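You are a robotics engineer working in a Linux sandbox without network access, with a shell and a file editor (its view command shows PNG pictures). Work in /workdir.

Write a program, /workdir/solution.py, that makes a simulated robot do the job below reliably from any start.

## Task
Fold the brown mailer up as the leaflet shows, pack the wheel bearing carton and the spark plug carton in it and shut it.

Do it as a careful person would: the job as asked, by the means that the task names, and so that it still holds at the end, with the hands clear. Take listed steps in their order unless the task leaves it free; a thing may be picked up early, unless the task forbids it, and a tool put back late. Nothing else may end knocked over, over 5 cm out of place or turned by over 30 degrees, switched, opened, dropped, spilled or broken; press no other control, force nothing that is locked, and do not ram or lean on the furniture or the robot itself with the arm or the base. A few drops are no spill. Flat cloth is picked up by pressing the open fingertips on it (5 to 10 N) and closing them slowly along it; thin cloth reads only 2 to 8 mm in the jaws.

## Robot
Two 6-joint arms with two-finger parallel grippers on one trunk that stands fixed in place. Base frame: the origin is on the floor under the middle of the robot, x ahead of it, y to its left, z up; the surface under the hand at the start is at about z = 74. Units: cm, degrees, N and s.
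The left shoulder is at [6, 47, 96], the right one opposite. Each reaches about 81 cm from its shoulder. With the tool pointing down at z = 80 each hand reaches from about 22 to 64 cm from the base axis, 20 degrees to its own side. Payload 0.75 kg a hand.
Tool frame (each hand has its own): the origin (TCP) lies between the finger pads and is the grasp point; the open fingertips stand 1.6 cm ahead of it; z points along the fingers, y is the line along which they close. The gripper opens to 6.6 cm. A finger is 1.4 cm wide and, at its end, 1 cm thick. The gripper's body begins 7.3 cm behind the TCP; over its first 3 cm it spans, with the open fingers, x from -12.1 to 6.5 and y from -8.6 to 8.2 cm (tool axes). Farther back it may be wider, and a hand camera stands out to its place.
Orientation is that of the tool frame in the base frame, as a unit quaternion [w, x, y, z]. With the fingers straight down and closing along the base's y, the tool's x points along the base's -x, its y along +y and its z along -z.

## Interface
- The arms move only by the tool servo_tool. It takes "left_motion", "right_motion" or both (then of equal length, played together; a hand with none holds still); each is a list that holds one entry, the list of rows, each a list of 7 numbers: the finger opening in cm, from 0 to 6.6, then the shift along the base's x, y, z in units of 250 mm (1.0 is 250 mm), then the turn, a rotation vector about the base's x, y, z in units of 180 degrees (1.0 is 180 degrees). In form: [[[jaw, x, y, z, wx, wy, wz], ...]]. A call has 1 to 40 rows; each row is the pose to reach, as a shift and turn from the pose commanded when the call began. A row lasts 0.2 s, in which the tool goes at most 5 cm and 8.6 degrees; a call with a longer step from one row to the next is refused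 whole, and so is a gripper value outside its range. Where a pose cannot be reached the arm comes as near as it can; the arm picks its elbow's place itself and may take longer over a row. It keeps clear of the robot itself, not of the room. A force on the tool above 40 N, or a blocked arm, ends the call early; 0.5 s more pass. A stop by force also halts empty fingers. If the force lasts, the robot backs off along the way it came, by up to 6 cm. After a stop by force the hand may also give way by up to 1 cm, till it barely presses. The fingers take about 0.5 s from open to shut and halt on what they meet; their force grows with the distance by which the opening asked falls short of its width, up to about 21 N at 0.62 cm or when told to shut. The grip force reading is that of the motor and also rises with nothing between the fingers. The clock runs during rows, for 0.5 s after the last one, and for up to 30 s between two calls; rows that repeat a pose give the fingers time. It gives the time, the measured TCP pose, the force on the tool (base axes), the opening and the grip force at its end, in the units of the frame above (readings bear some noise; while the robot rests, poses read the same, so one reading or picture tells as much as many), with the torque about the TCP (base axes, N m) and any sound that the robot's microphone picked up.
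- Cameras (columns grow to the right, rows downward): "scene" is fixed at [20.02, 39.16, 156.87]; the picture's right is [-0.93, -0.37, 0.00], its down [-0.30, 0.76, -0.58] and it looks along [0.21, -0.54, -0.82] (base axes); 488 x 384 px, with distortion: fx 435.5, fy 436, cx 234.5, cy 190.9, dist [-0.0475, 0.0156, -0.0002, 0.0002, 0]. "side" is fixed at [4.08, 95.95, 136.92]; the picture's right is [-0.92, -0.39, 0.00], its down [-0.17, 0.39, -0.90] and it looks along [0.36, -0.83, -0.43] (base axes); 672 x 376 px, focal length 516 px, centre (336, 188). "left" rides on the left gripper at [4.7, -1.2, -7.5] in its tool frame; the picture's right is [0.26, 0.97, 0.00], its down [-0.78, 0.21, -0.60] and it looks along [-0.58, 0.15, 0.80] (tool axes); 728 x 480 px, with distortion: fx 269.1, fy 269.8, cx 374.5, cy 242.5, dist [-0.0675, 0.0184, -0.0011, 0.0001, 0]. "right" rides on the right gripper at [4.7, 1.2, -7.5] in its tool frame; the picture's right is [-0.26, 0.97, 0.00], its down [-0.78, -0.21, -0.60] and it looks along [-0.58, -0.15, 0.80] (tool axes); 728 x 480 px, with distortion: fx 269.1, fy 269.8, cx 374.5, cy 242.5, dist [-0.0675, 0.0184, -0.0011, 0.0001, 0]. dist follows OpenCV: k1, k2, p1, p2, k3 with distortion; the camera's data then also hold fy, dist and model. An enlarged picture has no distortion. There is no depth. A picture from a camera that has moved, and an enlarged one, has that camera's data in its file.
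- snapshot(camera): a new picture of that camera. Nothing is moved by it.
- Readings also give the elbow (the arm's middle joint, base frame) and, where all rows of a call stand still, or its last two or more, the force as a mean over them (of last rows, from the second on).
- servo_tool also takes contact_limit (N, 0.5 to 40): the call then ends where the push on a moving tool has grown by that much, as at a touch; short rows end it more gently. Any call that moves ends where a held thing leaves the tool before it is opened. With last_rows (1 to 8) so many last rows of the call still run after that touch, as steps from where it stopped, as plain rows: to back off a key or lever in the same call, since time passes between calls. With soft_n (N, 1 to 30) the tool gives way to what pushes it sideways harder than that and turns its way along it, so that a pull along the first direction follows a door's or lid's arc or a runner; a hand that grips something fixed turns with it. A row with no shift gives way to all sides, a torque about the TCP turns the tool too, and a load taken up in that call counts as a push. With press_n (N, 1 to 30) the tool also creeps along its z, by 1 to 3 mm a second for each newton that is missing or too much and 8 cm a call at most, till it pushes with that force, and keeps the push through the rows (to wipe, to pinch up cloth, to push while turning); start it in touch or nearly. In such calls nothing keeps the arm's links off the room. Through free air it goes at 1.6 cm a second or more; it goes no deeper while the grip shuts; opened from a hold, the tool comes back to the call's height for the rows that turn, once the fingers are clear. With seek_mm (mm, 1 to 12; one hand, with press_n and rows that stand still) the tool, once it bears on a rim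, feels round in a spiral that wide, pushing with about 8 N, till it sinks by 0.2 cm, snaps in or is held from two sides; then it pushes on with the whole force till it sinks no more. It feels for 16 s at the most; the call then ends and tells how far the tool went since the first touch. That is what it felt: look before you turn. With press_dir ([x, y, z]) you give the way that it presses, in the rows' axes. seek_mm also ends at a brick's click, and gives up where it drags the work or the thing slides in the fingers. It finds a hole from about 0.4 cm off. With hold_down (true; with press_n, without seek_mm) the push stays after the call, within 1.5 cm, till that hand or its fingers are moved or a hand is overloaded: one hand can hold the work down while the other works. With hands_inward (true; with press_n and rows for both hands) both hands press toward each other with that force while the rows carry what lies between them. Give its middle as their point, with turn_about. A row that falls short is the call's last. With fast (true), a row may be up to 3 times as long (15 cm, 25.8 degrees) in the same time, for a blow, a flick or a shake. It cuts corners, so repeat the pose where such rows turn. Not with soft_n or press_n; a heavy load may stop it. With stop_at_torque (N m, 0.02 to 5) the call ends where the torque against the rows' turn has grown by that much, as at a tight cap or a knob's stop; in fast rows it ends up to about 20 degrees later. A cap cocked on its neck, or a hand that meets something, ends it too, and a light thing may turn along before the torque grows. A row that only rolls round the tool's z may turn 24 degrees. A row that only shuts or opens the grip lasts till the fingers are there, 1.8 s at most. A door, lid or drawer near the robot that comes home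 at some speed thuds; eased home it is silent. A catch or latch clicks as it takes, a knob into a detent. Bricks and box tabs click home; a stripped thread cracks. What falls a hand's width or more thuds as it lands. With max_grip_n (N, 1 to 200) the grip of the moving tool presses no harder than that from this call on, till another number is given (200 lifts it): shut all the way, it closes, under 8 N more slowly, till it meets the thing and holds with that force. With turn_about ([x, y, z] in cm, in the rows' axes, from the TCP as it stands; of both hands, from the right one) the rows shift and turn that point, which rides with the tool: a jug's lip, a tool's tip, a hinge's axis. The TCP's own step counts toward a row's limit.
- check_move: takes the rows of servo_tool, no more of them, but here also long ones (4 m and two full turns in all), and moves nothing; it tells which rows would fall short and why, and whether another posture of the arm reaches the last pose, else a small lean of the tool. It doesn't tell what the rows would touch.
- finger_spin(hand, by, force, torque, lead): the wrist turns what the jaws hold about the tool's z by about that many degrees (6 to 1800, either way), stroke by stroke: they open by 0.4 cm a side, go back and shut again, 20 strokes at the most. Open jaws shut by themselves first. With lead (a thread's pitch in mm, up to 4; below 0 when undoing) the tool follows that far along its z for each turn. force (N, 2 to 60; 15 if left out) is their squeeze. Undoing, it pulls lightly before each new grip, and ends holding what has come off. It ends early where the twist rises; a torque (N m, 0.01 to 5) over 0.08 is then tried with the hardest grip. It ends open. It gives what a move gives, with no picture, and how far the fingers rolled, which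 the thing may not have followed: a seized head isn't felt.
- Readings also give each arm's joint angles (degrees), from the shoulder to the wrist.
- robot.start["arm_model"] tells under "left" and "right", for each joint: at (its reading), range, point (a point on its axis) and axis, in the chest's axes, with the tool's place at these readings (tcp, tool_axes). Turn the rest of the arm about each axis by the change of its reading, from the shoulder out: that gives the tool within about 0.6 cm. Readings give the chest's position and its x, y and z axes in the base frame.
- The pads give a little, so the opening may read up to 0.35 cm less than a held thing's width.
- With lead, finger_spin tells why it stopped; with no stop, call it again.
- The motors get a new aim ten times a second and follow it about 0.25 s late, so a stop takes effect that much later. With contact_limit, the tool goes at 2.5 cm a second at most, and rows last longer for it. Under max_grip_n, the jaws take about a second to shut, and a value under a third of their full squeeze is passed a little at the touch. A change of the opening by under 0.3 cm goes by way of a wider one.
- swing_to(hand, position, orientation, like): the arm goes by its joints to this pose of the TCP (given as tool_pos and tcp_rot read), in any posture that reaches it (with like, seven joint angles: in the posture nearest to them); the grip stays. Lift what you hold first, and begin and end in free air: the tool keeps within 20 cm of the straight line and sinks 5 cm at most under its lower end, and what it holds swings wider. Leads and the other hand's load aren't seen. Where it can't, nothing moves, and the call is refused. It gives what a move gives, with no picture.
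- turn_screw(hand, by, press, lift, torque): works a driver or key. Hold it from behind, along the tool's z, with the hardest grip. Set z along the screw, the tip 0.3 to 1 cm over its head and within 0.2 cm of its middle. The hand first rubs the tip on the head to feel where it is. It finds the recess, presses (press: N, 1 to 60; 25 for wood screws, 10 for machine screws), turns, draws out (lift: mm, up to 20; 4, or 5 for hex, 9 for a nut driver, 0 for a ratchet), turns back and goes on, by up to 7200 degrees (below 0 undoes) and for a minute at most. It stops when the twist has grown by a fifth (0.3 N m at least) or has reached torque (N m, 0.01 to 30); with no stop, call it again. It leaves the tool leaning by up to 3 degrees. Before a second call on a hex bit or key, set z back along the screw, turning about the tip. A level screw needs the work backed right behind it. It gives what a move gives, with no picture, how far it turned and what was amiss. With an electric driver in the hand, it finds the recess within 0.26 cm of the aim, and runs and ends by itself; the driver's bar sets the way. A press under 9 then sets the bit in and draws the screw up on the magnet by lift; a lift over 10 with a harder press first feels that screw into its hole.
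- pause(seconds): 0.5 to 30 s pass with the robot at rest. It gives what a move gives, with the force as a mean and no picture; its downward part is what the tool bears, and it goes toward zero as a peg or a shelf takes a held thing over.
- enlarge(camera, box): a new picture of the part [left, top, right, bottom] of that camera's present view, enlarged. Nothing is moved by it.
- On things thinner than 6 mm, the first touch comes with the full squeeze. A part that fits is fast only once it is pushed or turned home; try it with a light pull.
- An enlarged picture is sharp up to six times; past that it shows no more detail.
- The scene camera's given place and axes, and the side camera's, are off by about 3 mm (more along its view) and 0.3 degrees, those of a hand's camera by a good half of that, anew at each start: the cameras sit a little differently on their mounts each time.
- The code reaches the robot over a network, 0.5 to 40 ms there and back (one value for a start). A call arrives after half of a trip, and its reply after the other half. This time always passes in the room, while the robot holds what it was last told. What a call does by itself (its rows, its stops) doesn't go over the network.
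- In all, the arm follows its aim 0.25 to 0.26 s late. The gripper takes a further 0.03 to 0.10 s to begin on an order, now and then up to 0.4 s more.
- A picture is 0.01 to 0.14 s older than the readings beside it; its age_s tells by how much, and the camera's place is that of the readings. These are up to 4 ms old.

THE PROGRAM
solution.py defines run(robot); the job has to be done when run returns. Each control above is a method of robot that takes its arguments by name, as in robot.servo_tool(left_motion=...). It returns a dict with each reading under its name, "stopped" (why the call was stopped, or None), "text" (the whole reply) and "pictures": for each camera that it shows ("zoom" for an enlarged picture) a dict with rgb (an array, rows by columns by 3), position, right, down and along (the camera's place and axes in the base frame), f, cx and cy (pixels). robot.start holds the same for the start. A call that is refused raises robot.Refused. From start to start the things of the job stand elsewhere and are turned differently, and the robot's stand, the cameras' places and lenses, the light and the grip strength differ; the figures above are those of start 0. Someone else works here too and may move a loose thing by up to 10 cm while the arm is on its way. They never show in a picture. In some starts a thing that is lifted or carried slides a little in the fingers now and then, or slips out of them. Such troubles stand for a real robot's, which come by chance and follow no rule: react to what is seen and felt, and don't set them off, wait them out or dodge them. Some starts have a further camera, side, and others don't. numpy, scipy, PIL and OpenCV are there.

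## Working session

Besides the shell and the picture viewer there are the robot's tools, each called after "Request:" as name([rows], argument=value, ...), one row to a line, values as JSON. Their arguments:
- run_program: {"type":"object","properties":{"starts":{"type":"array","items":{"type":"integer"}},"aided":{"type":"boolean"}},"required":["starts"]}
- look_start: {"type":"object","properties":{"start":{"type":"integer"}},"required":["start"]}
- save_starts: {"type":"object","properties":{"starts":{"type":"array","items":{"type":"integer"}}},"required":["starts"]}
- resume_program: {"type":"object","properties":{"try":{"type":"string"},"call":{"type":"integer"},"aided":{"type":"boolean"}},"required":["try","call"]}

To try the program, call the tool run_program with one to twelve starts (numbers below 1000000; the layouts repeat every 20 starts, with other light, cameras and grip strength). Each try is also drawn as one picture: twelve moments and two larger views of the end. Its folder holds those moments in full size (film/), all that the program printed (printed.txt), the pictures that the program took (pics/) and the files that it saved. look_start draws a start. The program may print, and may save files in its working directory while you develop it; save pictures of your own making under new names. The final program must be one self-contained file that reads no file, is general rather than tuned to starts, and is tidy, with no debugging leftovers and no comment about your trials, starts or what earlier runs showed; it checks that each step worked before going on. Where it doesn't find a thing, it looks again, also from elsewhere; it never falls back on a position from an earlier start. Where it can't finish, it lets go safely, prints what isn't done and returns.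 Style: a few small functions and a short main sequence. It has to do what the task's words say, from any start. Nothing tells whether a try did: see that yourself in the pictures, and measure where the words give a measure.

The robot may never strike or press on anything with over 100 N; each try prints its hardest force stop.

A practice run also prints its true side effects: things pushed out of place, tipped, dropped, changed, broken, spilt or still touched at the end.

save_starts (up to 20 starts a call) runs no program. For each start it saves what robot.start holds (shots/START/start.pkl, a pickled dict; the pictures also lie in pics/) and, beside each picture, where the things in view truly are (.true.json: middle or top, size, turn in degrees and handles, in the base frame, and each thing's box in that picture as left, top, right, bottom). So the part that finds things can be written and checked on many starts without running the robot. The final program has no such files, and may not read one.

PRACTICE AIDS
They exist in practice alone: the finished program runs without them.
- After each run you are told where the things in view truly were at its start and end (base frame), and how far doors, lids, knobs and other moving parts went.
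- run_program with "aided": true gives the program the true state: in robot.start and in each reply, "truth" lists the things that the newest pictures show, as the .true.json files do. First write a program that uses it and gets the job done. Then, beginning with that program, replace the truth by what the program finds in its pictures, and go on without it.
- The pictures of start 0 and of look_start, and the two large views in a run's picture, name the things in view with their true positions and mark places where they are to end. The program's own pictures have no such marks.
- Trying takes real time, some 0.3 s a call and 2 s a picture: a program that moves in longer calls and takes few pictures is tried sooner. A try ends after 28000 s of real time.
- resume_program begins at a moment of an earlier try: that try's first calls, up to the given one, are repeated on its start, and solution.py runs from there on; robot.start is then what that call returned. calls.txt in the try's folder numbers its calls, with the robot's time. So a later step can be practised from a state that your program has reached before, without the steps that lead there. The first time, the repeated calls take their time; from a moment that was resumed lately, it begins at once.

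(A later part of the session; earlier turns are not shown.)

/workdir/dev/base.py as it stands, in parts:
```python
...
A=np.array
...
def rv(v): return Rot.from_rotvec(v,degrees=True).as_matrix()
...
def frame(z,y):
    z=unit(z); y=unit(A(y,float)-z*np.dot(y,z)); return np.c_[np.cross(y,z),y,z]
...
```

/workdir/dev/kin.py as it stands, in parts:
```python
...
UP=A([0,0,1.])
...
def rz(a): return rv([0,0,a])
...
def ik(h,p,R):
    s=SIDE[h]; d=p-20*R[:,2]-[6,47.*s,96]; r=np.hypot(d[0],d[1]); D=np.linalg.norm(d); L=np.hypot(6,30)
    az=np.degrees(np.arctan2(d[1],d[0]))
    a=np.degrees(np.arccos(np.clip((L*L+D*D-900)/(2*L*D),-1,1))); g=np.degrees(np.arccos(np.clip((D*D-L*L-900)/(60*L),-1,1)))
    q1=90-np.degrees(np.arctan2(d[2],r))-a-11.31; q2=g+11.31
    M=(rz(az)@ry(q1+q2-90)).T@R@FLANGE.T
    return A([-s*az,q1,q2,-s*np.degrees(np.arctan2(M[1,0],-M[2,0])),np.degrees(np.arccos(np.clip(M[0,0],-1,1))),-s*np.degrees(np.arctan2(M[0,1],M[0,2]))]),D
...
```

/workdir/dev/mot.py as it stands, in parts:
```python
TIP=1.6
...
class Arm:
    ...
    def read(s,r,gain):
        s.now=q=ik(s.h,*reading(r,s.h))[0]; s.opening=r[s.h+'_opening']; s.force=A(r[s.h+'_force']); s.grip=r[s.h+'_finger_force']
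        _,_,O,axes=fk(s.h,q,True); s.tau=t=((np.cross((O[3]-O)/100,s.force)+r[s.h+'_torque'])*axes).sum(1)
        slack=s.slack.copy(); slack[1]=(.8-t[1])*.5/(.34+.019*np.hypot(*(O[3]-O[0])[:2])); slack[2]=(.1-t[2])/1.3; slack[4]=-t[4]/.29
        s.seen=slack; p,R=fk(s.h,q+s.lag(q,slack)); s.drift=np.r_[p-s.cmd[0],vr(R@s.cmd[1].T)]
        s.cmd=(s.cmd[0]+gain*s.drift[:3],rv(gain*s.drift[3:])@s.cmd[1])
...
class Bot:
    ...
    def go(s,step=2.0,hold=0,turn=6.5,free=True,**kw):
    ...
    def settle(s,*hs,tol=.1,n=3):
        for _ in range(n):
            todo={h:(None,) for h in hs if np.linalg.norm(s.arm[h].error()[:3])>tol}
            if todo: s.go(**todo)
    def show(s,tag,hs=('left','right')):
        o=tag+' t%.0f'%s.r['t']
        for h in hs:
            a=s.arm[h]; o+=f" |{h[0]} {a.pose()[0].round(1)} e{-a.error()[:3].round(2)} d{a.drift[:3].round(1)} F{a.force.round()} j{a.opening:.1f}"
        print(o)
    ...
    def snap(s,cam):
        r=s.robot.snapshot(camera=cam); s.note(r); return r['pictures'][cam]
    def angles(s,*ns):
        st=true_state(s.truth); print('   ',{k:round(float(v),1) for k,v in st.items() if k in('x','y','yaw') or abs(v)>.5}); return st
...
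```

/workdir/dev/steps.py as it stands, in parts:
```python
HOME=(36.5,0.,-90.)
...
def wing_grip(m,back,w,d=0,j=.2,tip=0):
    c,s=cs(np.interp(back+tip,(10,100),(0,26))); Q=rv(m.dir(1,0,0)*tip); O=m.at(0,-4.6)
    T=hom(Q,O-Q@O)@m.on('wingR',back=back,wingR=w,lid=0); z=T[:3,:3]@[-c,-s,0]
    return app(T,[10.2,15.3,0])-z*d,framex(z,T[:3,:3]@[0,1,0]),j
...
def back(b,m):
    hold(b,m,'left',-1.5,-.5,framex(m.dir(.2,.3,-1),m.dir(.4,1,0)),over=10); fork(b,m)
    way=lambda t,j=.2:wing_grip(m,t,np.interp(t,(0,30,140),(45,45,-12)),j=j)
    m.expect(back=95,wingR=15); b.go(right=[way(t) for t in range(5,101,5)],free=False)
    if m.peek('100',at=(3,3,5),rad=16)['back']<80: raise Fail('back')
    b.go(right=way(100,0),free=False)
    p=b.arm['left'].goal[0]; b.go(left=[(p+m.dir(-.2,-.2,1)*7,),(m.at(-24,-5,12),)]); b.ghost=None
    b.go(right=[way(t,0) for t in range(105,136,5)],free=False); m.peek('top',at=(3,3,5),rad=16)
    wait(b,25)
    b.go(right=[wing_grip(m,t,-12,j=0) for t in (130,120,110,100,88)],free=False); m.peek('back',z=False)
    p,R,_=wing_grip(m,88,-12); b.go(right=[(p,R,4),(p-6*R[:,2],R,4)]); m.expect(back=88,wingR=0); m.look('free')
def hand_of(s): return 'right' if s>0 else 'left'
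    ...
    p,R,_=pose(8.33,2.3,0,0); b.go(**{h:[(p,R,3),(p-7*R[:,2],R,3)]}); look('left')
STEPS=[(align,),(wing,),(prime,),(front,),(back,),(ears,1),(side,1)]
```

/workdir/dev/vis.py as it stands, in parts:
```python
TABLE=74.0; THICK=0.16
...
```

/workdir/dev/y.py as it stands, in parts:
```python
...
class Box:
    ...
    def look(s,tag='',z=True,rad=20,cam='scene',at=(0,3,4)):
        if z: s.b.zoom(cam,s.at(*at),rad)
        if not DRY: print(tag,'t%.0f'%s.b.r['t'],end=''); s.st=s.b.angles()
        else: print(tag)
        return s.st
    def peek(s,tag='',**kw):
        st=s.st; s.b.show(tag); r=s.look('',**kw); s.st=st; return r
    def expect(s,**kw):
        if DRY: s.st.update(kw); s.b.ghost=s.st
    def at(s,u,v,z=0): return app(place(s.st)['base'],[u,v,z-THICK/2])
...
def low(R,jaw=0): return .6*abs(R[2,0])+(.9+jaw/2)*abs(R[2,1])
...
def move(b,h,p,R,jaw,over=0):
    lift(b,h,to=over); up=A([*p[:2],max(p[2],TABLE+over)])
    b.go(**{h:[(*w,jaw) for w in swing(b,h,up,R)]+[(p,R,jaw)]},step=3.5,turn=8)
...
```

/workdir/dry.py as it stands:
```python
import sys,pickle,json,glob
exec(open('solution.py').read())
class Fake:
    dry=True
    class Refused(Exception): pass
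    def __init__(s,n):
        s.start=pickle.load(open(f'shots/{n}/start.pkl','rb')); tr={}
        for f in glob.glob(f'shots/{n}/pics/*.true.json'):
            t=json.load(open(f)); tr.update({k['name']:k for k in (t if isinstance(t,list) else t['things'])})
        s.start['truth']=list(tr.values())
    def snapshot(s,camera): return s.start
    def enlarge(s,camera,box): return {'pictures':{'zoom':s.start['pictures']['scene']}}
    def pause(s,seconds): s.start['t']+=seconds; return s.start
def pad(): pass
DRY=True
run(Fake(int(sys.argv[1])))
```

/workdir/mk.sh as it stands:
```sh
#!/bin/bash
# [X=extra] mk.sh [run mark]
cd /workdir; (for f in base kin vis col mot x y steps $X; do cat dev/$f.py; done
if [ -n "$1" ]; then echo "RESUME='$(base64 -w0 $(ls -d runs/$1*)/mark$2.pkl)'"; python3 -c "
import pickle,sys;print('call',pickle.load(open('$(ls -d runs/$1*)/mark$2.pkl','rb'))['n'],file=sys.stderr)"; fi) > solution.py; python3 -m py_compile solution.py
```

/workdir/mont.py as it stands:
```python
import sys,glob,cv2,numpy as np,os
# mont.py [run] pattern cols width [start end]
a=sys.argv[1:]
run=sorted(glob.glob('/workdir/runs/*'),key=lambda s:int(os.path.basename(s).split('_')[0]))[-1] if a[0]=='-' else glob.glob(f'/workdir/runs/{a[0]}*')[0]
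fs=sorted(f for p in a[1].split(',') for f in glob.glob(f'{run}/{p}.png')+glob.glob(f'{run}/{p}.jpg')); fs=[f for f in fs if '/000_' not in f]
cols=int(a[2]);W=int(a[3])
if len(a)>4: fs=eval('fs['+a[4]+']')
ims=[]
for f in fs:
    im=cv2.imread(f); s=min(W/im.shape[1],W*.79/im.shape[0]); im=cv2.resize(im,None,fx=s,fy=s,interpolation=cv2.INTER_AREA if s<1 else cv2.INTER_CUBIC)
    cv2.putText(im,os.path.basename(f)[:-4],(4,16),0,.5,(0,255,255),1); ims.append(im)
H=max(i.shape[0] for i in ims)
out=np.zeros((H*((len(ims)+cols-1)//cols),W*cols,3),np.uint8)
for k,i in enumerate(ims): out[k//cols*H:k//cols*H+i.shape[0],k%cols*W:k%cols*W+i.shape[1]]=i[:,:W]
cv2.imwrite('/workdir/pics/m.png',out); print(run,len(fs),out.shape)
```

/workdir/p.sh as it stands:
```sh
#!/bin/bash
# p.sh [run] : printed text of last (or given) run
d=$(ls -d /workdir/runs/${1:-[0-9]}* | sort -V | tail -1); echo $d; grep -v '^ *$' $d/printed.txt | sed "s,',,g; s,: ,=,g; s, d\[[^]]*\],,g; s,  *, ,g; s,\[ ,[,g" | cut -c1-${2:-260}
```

View /workdir/pics/m.png

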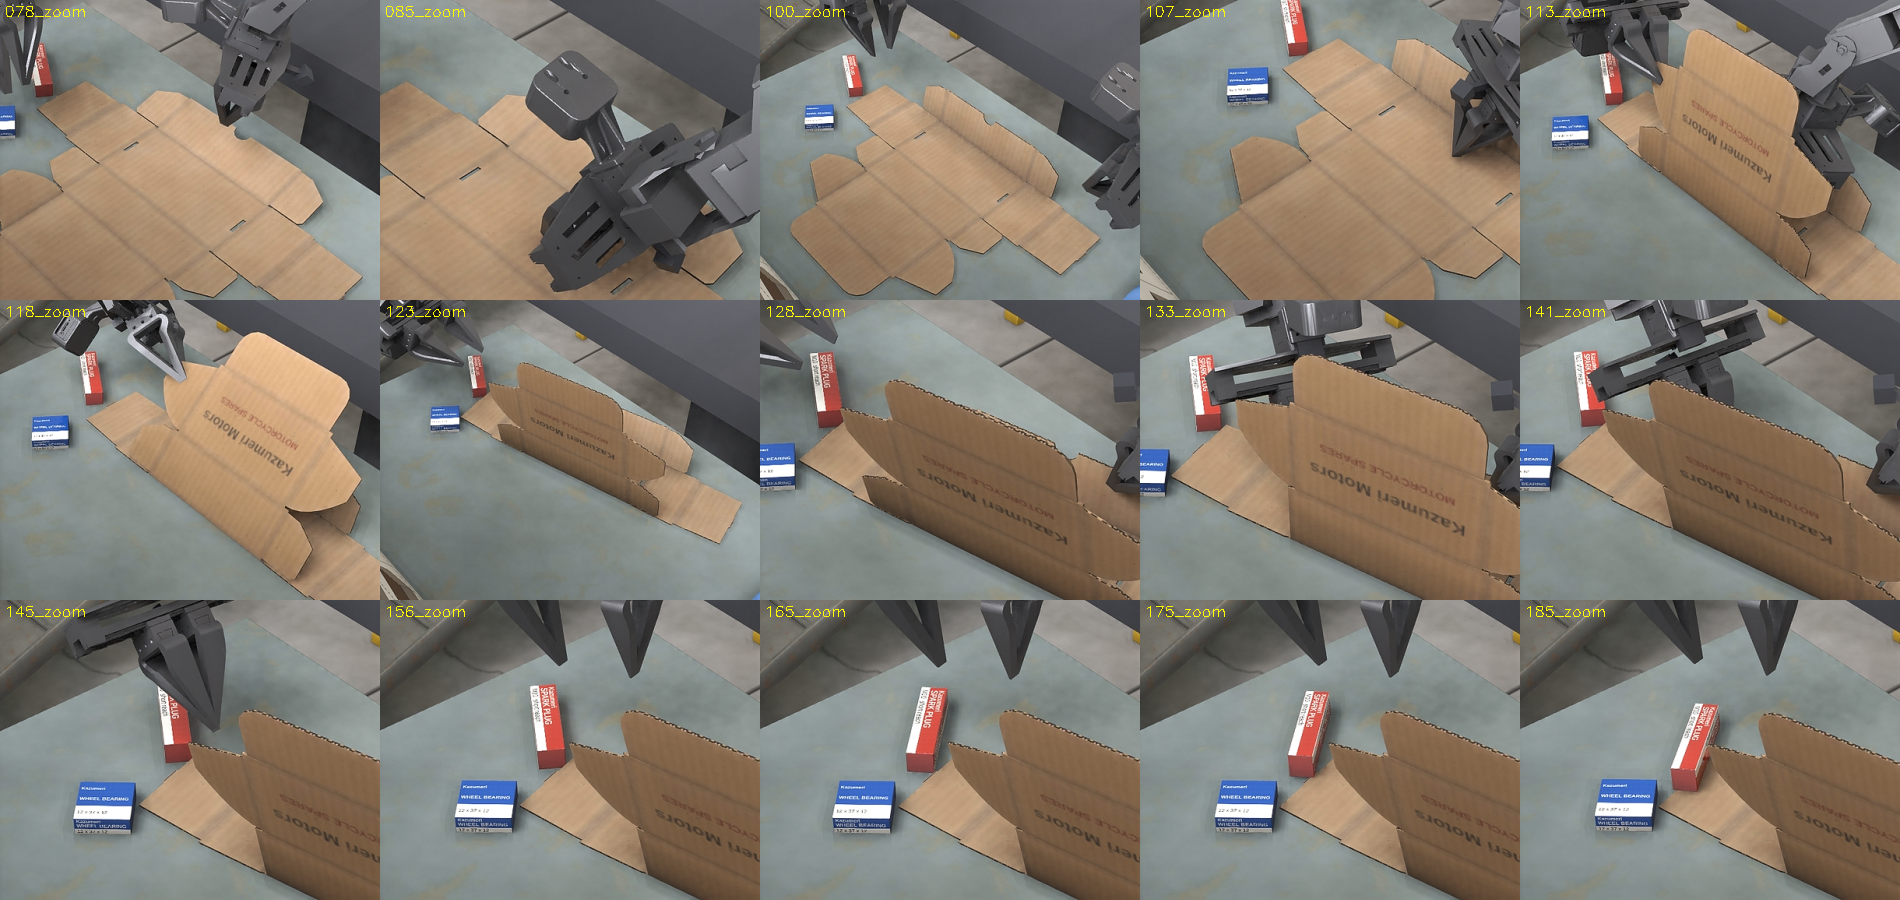

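```bash
cd /workdir && python3 - <<'E'
s=open('dev/steps.py').read()
s=s.replace("STEPS=[(align,),(wing,),(prime,),(front,),(back,),(ears,1),(side,1)]","""CARTONS={'spark plug carton':(8.8,2.2,2.0),'wheel bearing carton':(4.3,4.3,1.6)}
def strain(h,p,R):
    q,D=ik(h,p-TIP*R[:,2],R)
    return max(0,D-57)+max(0,abs(q[5])-130)/10+max(0,abs(q[3])-100)/10+max(0,q[4]-115)/3+max(0,25-q[4])/5+abs(q[5])/500
def carry(b,m,name,to,yaw):
    b.snap('scene'); t=b.truth[name]; h='right'; size=CARTONS[name]; p=A([*t['centre'][:2],TABLE+.35]); to=A([*to,p[2]+.1]); n=90 if size[0]==size[1] else 180
    opts=[(rv((y:=rz(t['yaw']+a)@[0,1,0])*lean)@frame(-UP,y),rz(yaw-t['yaw']+k),lean) for a in range(0,360,n) for k in range(0,360,n) for lean in(0,10,-10,20,-20,30,-30)]
    R,Q,_=min(opts,key=lambda o:strain(h,p,o[0])+strain(h,to,o[1]@o[0])+abs(o[2])*.02)
    j=min(6.6,size[1]+2.6); p[2]+=low(R)*.7; to[2]+=low(R)*.7
    move(b,h,p+4*UP,R,j,7); b.go(right=(p,),step=1); b.settle(h); b.go(right=[(p,R,0)]*2,free=False); b.show('gripped g%.1f'%b.arm[h].grip,[h])
    move(b,h,to+2*UP,Q@R,0,7); b.go(right=(to,),step=.7); b.go(right=[(to,Q@R,j)]*2+[(to+6*UP,)])
def clear(b,m):
    carry(b,m,'spark plug carton',(46,-27),0); carry(b,m,'wheel bearing carton',(26,-25),0)
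def recentre(b,m,h):
    p,R=b.arm[h].goal; Q=rz(HOME[2]-m.st['yaw']); b.go(**{h:(A([*HOME[:2],TABLE])+Q@(p-m.at(0,0)),Q@R)},step=.7,turn=3,free=False)
    m.expect(x=HOME[0],y=HOME[1],yaw=HOME[2]); m.look('recentred')
def fix(b,m): clear(b,m); recentre(b,m,'left')
STEPS=[(align,),(wing,),(prime,),(front,),(back,),(ears,1),(fix,),(side,1)]""")
s=s.replace("""    b.go(right=[wing_grip(m,t,-12,j=0) for t in (130,120,110,100,88)],free=False); m.peek('back',z=False)
    p,R,_=wing_grip(m,88,-12)""","""    b.go(right=[wing_grip(m,t,w,j=0) for t,w in ((130,-8),(120,-2),(110,2),(100,4),(88,4))],free=False); m.peek('back',z=False)
    p,R,_=wing_grip(m,88,4)""")
open('dev/steps.py','w').write(s)
s=open('dev/y.py').read()
s=s.replace("        if not DRY: print(tag,'t%.0f'%s.b.r['t'],end=''); s.st=s.b.angles()","        if not DRY: print(tag,'t%.0f'%s.b.r['t'],end=''); s.st=s.b.ghost=s.b.angles()")
s=s.replace("st=s.st; s.b.show(tag); r=s.look('',**kw); s.st=st; return r","st=s.st; s.b.show(tag); r=s.look('',**kw); s.st=st; return r")
open('dev/y.py','w').write(s)
E
./mk.sh && python3 dry.py 18 | tail -60; ./mk.sh 034 5
```

```text
68 t67 |l [37.5  0.5 73.5] e[-0.  0.  0.] d[-0.1  0.1  1.3] F[-0.  0. -0.] j0.0 |r [31.5 -4.2 78.9] e[-0. -0.  0.] d[0.1 0.  0.8] F[-1. -0. -0.] j3.0

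pinched g0.1 t69 |l [37.5  0.5 73.5] e[-0.  0.  0.] d[-0.1  0.1  1.3] F[-0.  0. -0.] j0.0 |r [30.8 -4.2 77.3] e[-0. -0.  0.] d[0.1 0.  0.8] F[-1. -0. -0.] j0.0

135 t74 |l [36.5 18.  84. ] e[-0.  0.  0.] d[-0.1  0.1  1.3] F[-0.  0. -0.] j0.0 |r [34.3 -4.2 76.5] e[-0. -0.  0.] d[0.1 0.  0.8] F[-1. -0. -0.] j0.0

front
===== back []

100 t123 |l [36.   1.5 73.7] e[-0.  0.  0.] d[-0.1  0.1  1.3] F[-0.  0. -0.] j0.0 |r [ 38.9 -10.2  84.6] e[-0. -0.  0.] d[0.1 0.  0.8] F[-1. -0. -0.] j0.2

   !! {'llid': 0.8}
top t129 |l [31.5 24.  86. ] e[-0.  0.  0.] d[-0.1  0.1  1.3] F[-0.  0. -0.] j0.0 |r [ 33.8 -10.2  81.9] e[-0. -0.  0.] d[0.1 0.  0.8] F[-1. -0. -0.] j0.0

back t157 |l [31.5 24.  86. ] e[-0.  0.  0.] d[-0.1  0.1  1.3] F[-0.  0. -0.] j0.0 |r [ 41.3 -10.2  84.8] e[-0. -0.  0.] d[0.1 0.  0.8] F[-1. -0. -0.] j0.0

free
===== ears [1]
clamp g0.1 t170 |l [31.9  4.5 77.8] e[-0.  0.  0.] d[-0.1  0.1  1.3] F[-0.  0. -0.] j0.0 |r [ 41.  -15.7  87.1] e[-0. -0.  0.] d[0.1 0.  0.8] F[-1. -0. -0.] j4.0
clamped
   !! {'rJ5': 1.0}
bearR t182 |l [31.9  4.5 77.8] e[-0.  0.  0.] d[-0.1  0.1  1.3] F[-0.  0. -0.] j0.0 |r [38.5 -6.8 76.3] e[-0. -0.  0.] d[0.1 0.  0.8] F[-1. -0. -0.] j0.0

bearR
fearR t206 |l [31.9  4.5 77.8] e[-0.  0.  0.] d[-0.1  0.1  1.3] F[-0.  0. -0.] j0.0 |r [34.9 -7.2 76.3] e[-0. -0.  0.] d[0.1 0.  0.8] F[-1. -0. -0.] j0.0

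fearR
===== fix []
gripped g0.1 t228 |r [ 37.2 -27.   74.4] e[-0. -0.  0.] d[0.1 0.  0.8] F[-1. -0. -0.] j0.0
gripped g0.1 t240 |r [ 47.2 -22.3  74.4] e[-0. -0.  0.] d[0.1 0.  0.8] F[-1. -0. -0.] j0.0
   !! {'rplat': 0.0}
   !! {'rplat': 0.0}
recentred
===== side [1]

in g0.1 t256 |r [ 34.  -17.2  74. ] e[-0. -0.  0.] d[0.1 0.  0.8] F[-1. -0. -0.] j5.0
hooked
let go
rising t273 |l [31.9  4.5 77.8] e[-0.  0.  0.] d[-0.1  0.1  1.3] F[-0.  0. -0.] j0.0 |r [ 35. -14.  81.] e[-0. -0.  0.] d[0.1 0.  0.8] F[-1. -0. -0.] j0.0

up t276 |l [31.9  4.5 77.8] e[-0.  0.  0.] d[-0.1  0.1  1.3] F[-0.  0. -0.] j0.0 |r [35.  -8.  83.3] e[-0. -0.  0.] d[0.1 0.  0.8] F[-1. -0. -0.] j0.0

over t278 |l [31.9  4.5 77.8] e[-0.  0.  0.] d[-0.1  0.1  1.3] F[-0.  0. -0.] j0.0 |r [35.  -6.8 79.8] e[-0. -0.  0.] d[0.1 0.  0.8] F[-1. -0. -0.] j4.5

down t280 |l [31.9  4.5 77.8] e[-0.  0.  0.] d[-0.1  0.1  1.3] F[-0.  0. -0.] j0.0 |r [35.  -6.5 78. ] e[-0. -0.  0.] d[0.1 0.  0.8] F[-1. -0. -0.] j4.5

in t281 |l [31.9  4.5 77.8] e[-0.  0.  0.] d[-0.1  0.1  1.3] F[-0.  0. -0.] j0.0 |r [35.  -8.  76.3] e[-0. -0.  0.] d[0.1 0.  0.8] F[-1. -0. -0.] j1.5

t_force: [-0.7, -0.4, -0.2]
right_torque: [0.03, 0.0, -0.04]
right_opening: 6.59
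right_finger_force: 0.1
right_joint angles: [21.6, 11.7, 0.0, 88.5, 0.1, 80.5, 21.4]
right_elbow: [17.07, -42.55, 124.26]
chest position: [-0.0, 0.0, 96.0]
chest axes: [[1.0, 0.0, 0.0], [0.0, 1.0, 0.0], [0.0, 0.0, 1.0]]
pinched t282 |l [31.9  4.5 77.8] e[-0.  0.  0.] d[-0.1  0.1  1.3] F[-0.  0. -0.] j0.0 |r [35.  -8.3 76.3] e[-0. -0.  0.] d[0.1 0.  0.8] F[-1. -0. -0.] j0.0

left t284 |l [31.9  4.5 77.8] e[-0.  0.  0.] d[-0.1  0.1  1.3] F[-0.  0. -0.] j0.0 |r [33.5 -8.3 83.1] e[-0. -0.  0.] d[0.1 0.  0.8] F[-1. -0. -0.] j3.0
call 113
```

```bash
cd /workdir && sed -i "s/(26,-25),0)/(28,-26),0)/" dev/steps.py && ./mk.sh 034 5
```

```text
call 113
```

Request:
resume_program(try="034_start18", call=113, aided=true)

```text
start 18: the program ran to its end; ended at 371 s after 67 calls; force stops 0; side effects: mailer front is still touched; picture: runs/035_start18/film.png
truly, at the start (base frame, cm): brown mailer middle [33.3, -0.6, 74.1], turned -94.0 degrees; wheel bearing carton middle [47.2, -22.3, 74.8], turned 144.0 degrees; brown mailer inside top [33.7, -0.6, 74.2], turned -94.0 degrees; spark plug carton middle [37.2, -27.0, 75.0], turned 60.0 degrees; brown mailer back wall middle [40.8, -1.1, 74.1], turned to -0.0 degrees (shut 90.0, open 0.0); brown mailer left outer wall middle [34.0, 10.9, 74.1], turned to -0.0 degrees (shut 90.0, open 0.0); brown mailer left back ear middle [41.3, 9.2, 74.1], turned to 0.0 degrees (shut 90.0, open 0.0); brown mailer right inner wall middle [32.1, -18.4, 74.1], turned to -0.0 degrees (shut 90.0, open 0.0); brown mailer front wall middle [25.8, -0.1, 74.1], turned to 0.0 degrees (shut 90.0, open 0.0); brown mailer left wall top middle [34.2, 14.1, 74.1], turned to -0.0 degrees (shut 90.0, open 0.0); brown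 mailer left front ear middle [26.6, 10.2, 74.1], turned to -0.0 degrees (shut 90.0, open 0.0); brown mailer right wall top middle [32.3, -15.3, 74.1], turned to -0.0 degrees (shut 90.0, open 0.0); brown mailer right lid wing middle [47.6, -11.5, 74.1], turned to 0.0 degrees (shut 90.0, open 0.0); brown mailer left inner wall middle [34.4, 17.2, 74.1], turned to -0.0 degrees (shut 90.0, open 0.0); brown mailer lid middle [48.2, -1.6, 74.1], turned to -0.0 degrees (shut 90.0, open 0.0); brown mailer right back ear middle [39.9, -11.4, 74.1], turned to 0.0 degrees (shut 90.0, open 0.0)
truly, at the end (base frame, cm): brown mailer middle [36.4, 0.6, 74.5], turned -90.0 degrees; wheel bearing carton middle [28.0, -25.9, 74.8], turned 90.0 degrees; brown mailer inside top [36.8, 0.6, 74.5], turned -90.0 degrees; spark plug carton middle [45.7, -27.1, 75.0], turned -2.0 degrees; brown mailer front wall middle [31.8, 0.5, 77.5], turned to 88.5 degrees (shut 90.0, open 0.0); brown mailer left front ear middle [31.9, 10.9, 77.6], turned to 0.3 degrees (shut 90.0, open 0.0); brown mailer right front ear middle [33.7, -8.4, 77.1], turned to 74.3 degrees (shut 90.0, open 0.0); brown mailer left outer wall middle [36.5, 12.1, 74.8], turned to -0.0 degrees (shut 90.0, open 0.0); brown mailer right back ear middle [40.3, -9.0, 77.2], turned to 55.2 degrees (shut 90.0, open 0.0); brown mailer right outer wall middle [36.4, -10.9, 74.5], turned to 6.6 degrees (shut 90.0, open 0.0); brown mailer right lid wing middle [44.3, -9.7, 83.9], turned to 3.9 degrees (shut 90.0, open 0.0); brown mailer left back ear middle [42.0, 10.8, 77.2], turned to -0.0 degrees (shut 90.0, open 0.0); brown mailer back wall middle [42.0, 0.5, 77.1], turned to 72.0 degrees (shut 90.0, open 0.0); brown mailer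 left wall top middle [36.5, 15.3, 74.9], turned to 0.4 degrees (shut 90.0, open 0.0); brown mailer right inner wall middle [36.4, -16.3, 77.1], turned to 8.7 degrees (shut 90.0, open 0.0); brown mailer right wall top middle [36.3, -14.1, 74.9], turned to 32.2 degrees (shut 90.0, open 0.0)
truly, parts that move: brown mailer back wall turns from 90 (shut) to 0 (open) degrees: -0 at the start, -0.1 to 134.6 on the way, 72 at the end; brown mailer left outer wall turns from 90 (shut) to 0 (open) degrees: -0 at the start, -0 to 2.4 on the way, -0 at the end; brown mailer left back ear turns from 90 (shut) to 0 (open) degrees: 0 at the start, 0 to 2.1 on the way, -0 at the end; brown mailer right inner wall turns from 90 (shut) to 0 (open) degrees: -0 at the start, -0.1 to 23.5 on the way, 8.7 at the end; brown mailer front wall turns from 90 (shut) to 0 (open) degrees: 0 at the start, 0 to 135.3 on the way, 88.5 at the end; brown mailer left wall top turns from 90 (shut) to 0 (open) degrees: -0 at the start, -0 to 1 on the way, 0.4 at the end; brown mailer left front ear turns from 90 (shut) to 0 (open) degrees: -0 at the start, -0 to 0.4 on the way, 0.3 at the end; brown mailer right wall top turns from 90 (shut) to 0 (open) degrees: -0 at the start, -0 to 57.4 on the way, 32.2 at the end
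.3, 'bearR': 55.2, 'wingR': 3.9, 'wingL': -1.3, 'x': 36.5, 'y': 0.5, 'yaw': -90.4}
MARK 7 call 180
```

```bash
cd /workdir && python3 mont.py 035 'pics/*' 4 470 && ./p.sh 035 | tail -50
```

```text
/workdir/runs/035_start18 13 (1484, 1880, 3)
/workdir/runs/035_start18
===== fix []
gripped g33.3 t280 |r [37.1 -27.5 74.3] e[-0.14 -0.02 -0.01] F[-6. -3. 3.] j2.1
gripped g32.8 t295 |r [48.2 -22.1 74.4] e[0.16 -0.02 0.07] F[15. 8. -1.] j4.2
recentred t303 {front=89.8, back=76.2, lid=-1.1, fearR=74.3, bearR=55.3, wingR=3.8, wingL=-1.4, x=36.3, y=0.1, yaw=-90.3}
MARK 6 call 136
===== side [1]
 t303 {front=89.8, back=76.2, lid=-1.1, fearR=74.3, bearR=55.3, wingR=3.8, wingL=-1.4, x=36.3, y=0.1, yaw=-90.3}
in g3.5 t312 |r [33.7 -17.8 74. ] e[0.06 -0.68 0.06] F[-11. -18. 8.] j5.1
hooked t316 {front=89.6, back=75.9, lid=-1.1, outerR=11.4, topR=24.4, innerR=22.2, fearR=74.3, bearR=55.3, wingR=3.8, wingL=-1.4, x=36.5, y=0.6, yaw=-90.1}
let go t317 {front=89.4, back=75.7, lid=-1.1, topR=6.8, innerR=6.5, fearR=74.3, bearR=55.3, wingR=3.8, wingL=-1.4, x=36.4, y=0.5, yaw=-90.2}
 t317 {front=89.4, back=75.7, lid=-1.1, topR=6.8, innerR=6.5, fearR=74.3, bearR=55.3, wingR=3.8, wingL=-1.4, x=36.4, y=0.5, yaw=-90.2}
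in g4.7 t325 |r [34. -17.4 74. ] e[0.21 -1.01 0.06] F[-12. -22. 12.] j5.1
hooked t329 {front=89.6, back=74.6, lid=-1.1, outerR=11.3, topR=30.2, innerR=23.4, fearR=74.4, bearR=55.3, wingR=3.8, wingL=-1.4, x=36.4, y=0.6, yaw=-90.2}
let go t331 {front=89.3, back=74.4, lid=-1.1, outerR=0.7, topR=10.1, innerR=7.7, fearR=74.3, bearR=55.3, wingR=3.8, wingL=-1.4, x=36.3, y=0.6, yaw=-90.2}
 t331 {front=89.3, back=74.4, lid=-1.1, outerR=0.7, topR=10.1, innerR=7.7, fearR=74.3, bearR=55.3, wingR=3.8, wingL=-1.4, x=36.3, y=0.6, yaw=-90.2}
in g4.6 t338 |r [34.1 -17.1 74. ] e[0.29 -0.68 0.06] F[-8. -18. 8.] j5.1
hooked t343 {front=89.2, back=73.3, lid=-1.1, outerR=12.0, topR=31.8, innerR=23.3, fearR=74.3, bearR=55.2, wingR=3.8, wingL=-1.3, x=36.4, y=0.6, yaw=-90.3}
let go t344 {front=88.9, back=73.1, lid=-1.1, outerR=1.1, topR=11.5, innerR=8.2, fearR=74.3, bearR=55.2, wingR=3.8, wingL=-1.3, x=36.4, y=0.6, yaw=-90.3}
rising t357 |l [32. 5. 78.4] e[0.23 0.2 0.62] F[2. 1. -1.] j0.1 |r [34.8 -13.6 80.9] e[0.01 -0.15 -0.12] F[-2. -3. -9.] j0.0
 t357 {front=87.1, back=72.3, lid=-0.7, outerR=23.0, topR=57.4, innerR=23.5, fearR=75.4, bearR=55.2, wingR=3.9, wingL=-1.3, x=36.6, y=0.5, yaw=-90.3}
up t361 |l [32. 4.9 78.5] e[0.21 0.14 0.66] F[2. -1. -2.] j0.1 |r [34.8 -7.5 83.1] e[-0.04 -0.01 -0.2 ] F[-8. -11. 1.] j0.0
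 t361 {front=87.1, back=72.3, lid=-0.7, outerR=6.6, topR=32.2, innerR=8.7, fearR=74.3, bearR=55.2, wingR=3.9, wingL=-1.3, x=36.5, y=0.5, yaw=-90.4}
over t364 |l [32. 4.9 78.5] e[0.18 0.12 0.68] F[1. -0. -1.] j0.1 |r [34.9 -6.3 79.7] e[0.01 -0.03 -0.14] F[-7. -10. 5.] j4.5
 t364 {front=87.1, back=72.3, lid=-0.7, outerR=6.6, topR=32.2, innerR=8.7, fearR=86.0, bearR=55.2, wingR=3.9, wingL=-1.3, x=36.5, y=0.4, yaw=-90.3}
down t366 |l [32. 4.9 78.5] e[0.17 0.11 0.7 ] F[2. -1. -1.] j0.1 |r [34.8 -5.9 77.8] e[-0.04 -0. -0.15] F[-7. -14. 3.] j4.5
 t366 {front=87.0, back=72.3, lid=-0.7, outerR=6.6, topR=32.2, innerR=8.7, fearR=87.5, bearR=55.2, wingR=3.9, wingL=-1.3, x=36.5, y=0.4, yaw=-90.3}
in t368 |l [31.9 4.9 78.5] e[0.13 0.09 0.7 ] F[1. -1. -2.] j0.1 |r [35.1 -7.1 76.5] e[0.23 0.32 0.15] F[8. 13. -6.] j1.6
 t368 {front=89.8, back=72.0, lid=-0.7, outerR=6.6, topR=32.2, innerR=8.7, fearR=96.9, bearR=55.2, wingR=3.9, wingL=-1.3, x=36.4, y=0.5, yaw=-90.4}
pening=0.13
right_finger_force=32.8
right_joint angles=[56.4, 36.8, 0.0, 91.3, -12.3, 47.1, -111.7]
right_elbow=[18.68, -28.05, 116.4]
right joints allow a turn about the tools z of=[280.0, -60.0]
chest position=[-0.0, 0.0, 96.0]
chest axes=[[1.0, 0.0, 0.0], [0.0, 1.0, 0.0], [0.0, 0.0, 1.0]]
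pinched t369 |l [32.1 5.1 78.5] e[0.34 0.33 0.65] F[2. 2. -1.] j0.1 |r [35.3 -7.7 76.6] e[0.49 0.03 0.28] F[8. 11. 0.] j0.1
 t369 {front=88.8, back=72.0, lid=-0.7, outerR=6.6, topR=32.2, innerR=8.7, fearR=89.1, bearR=55.2, wingR=3.9, wingL=-1.3, x=36.6, y=0.7, yaw=-90.1}
left t371 |l [31.9 4.9 78.5] e[0.16 0.17 0.67] F[0. 1. -1.] j0.1 |r [33.4 -7.7 83.3] e[0.06 0.07 0.12] F[-1. -4. -8.] j3.0
 t371 {front=88.5, back=72.0, lid=-0.7, outerR=6.6, topR=32.2, innerR=8.7, fearR=74.3, bearR=55.2, wingR=3.9, wingL=-1.3, x=36.5, y=0.5, yaw=-90.4}
MARK 7 call 180
```

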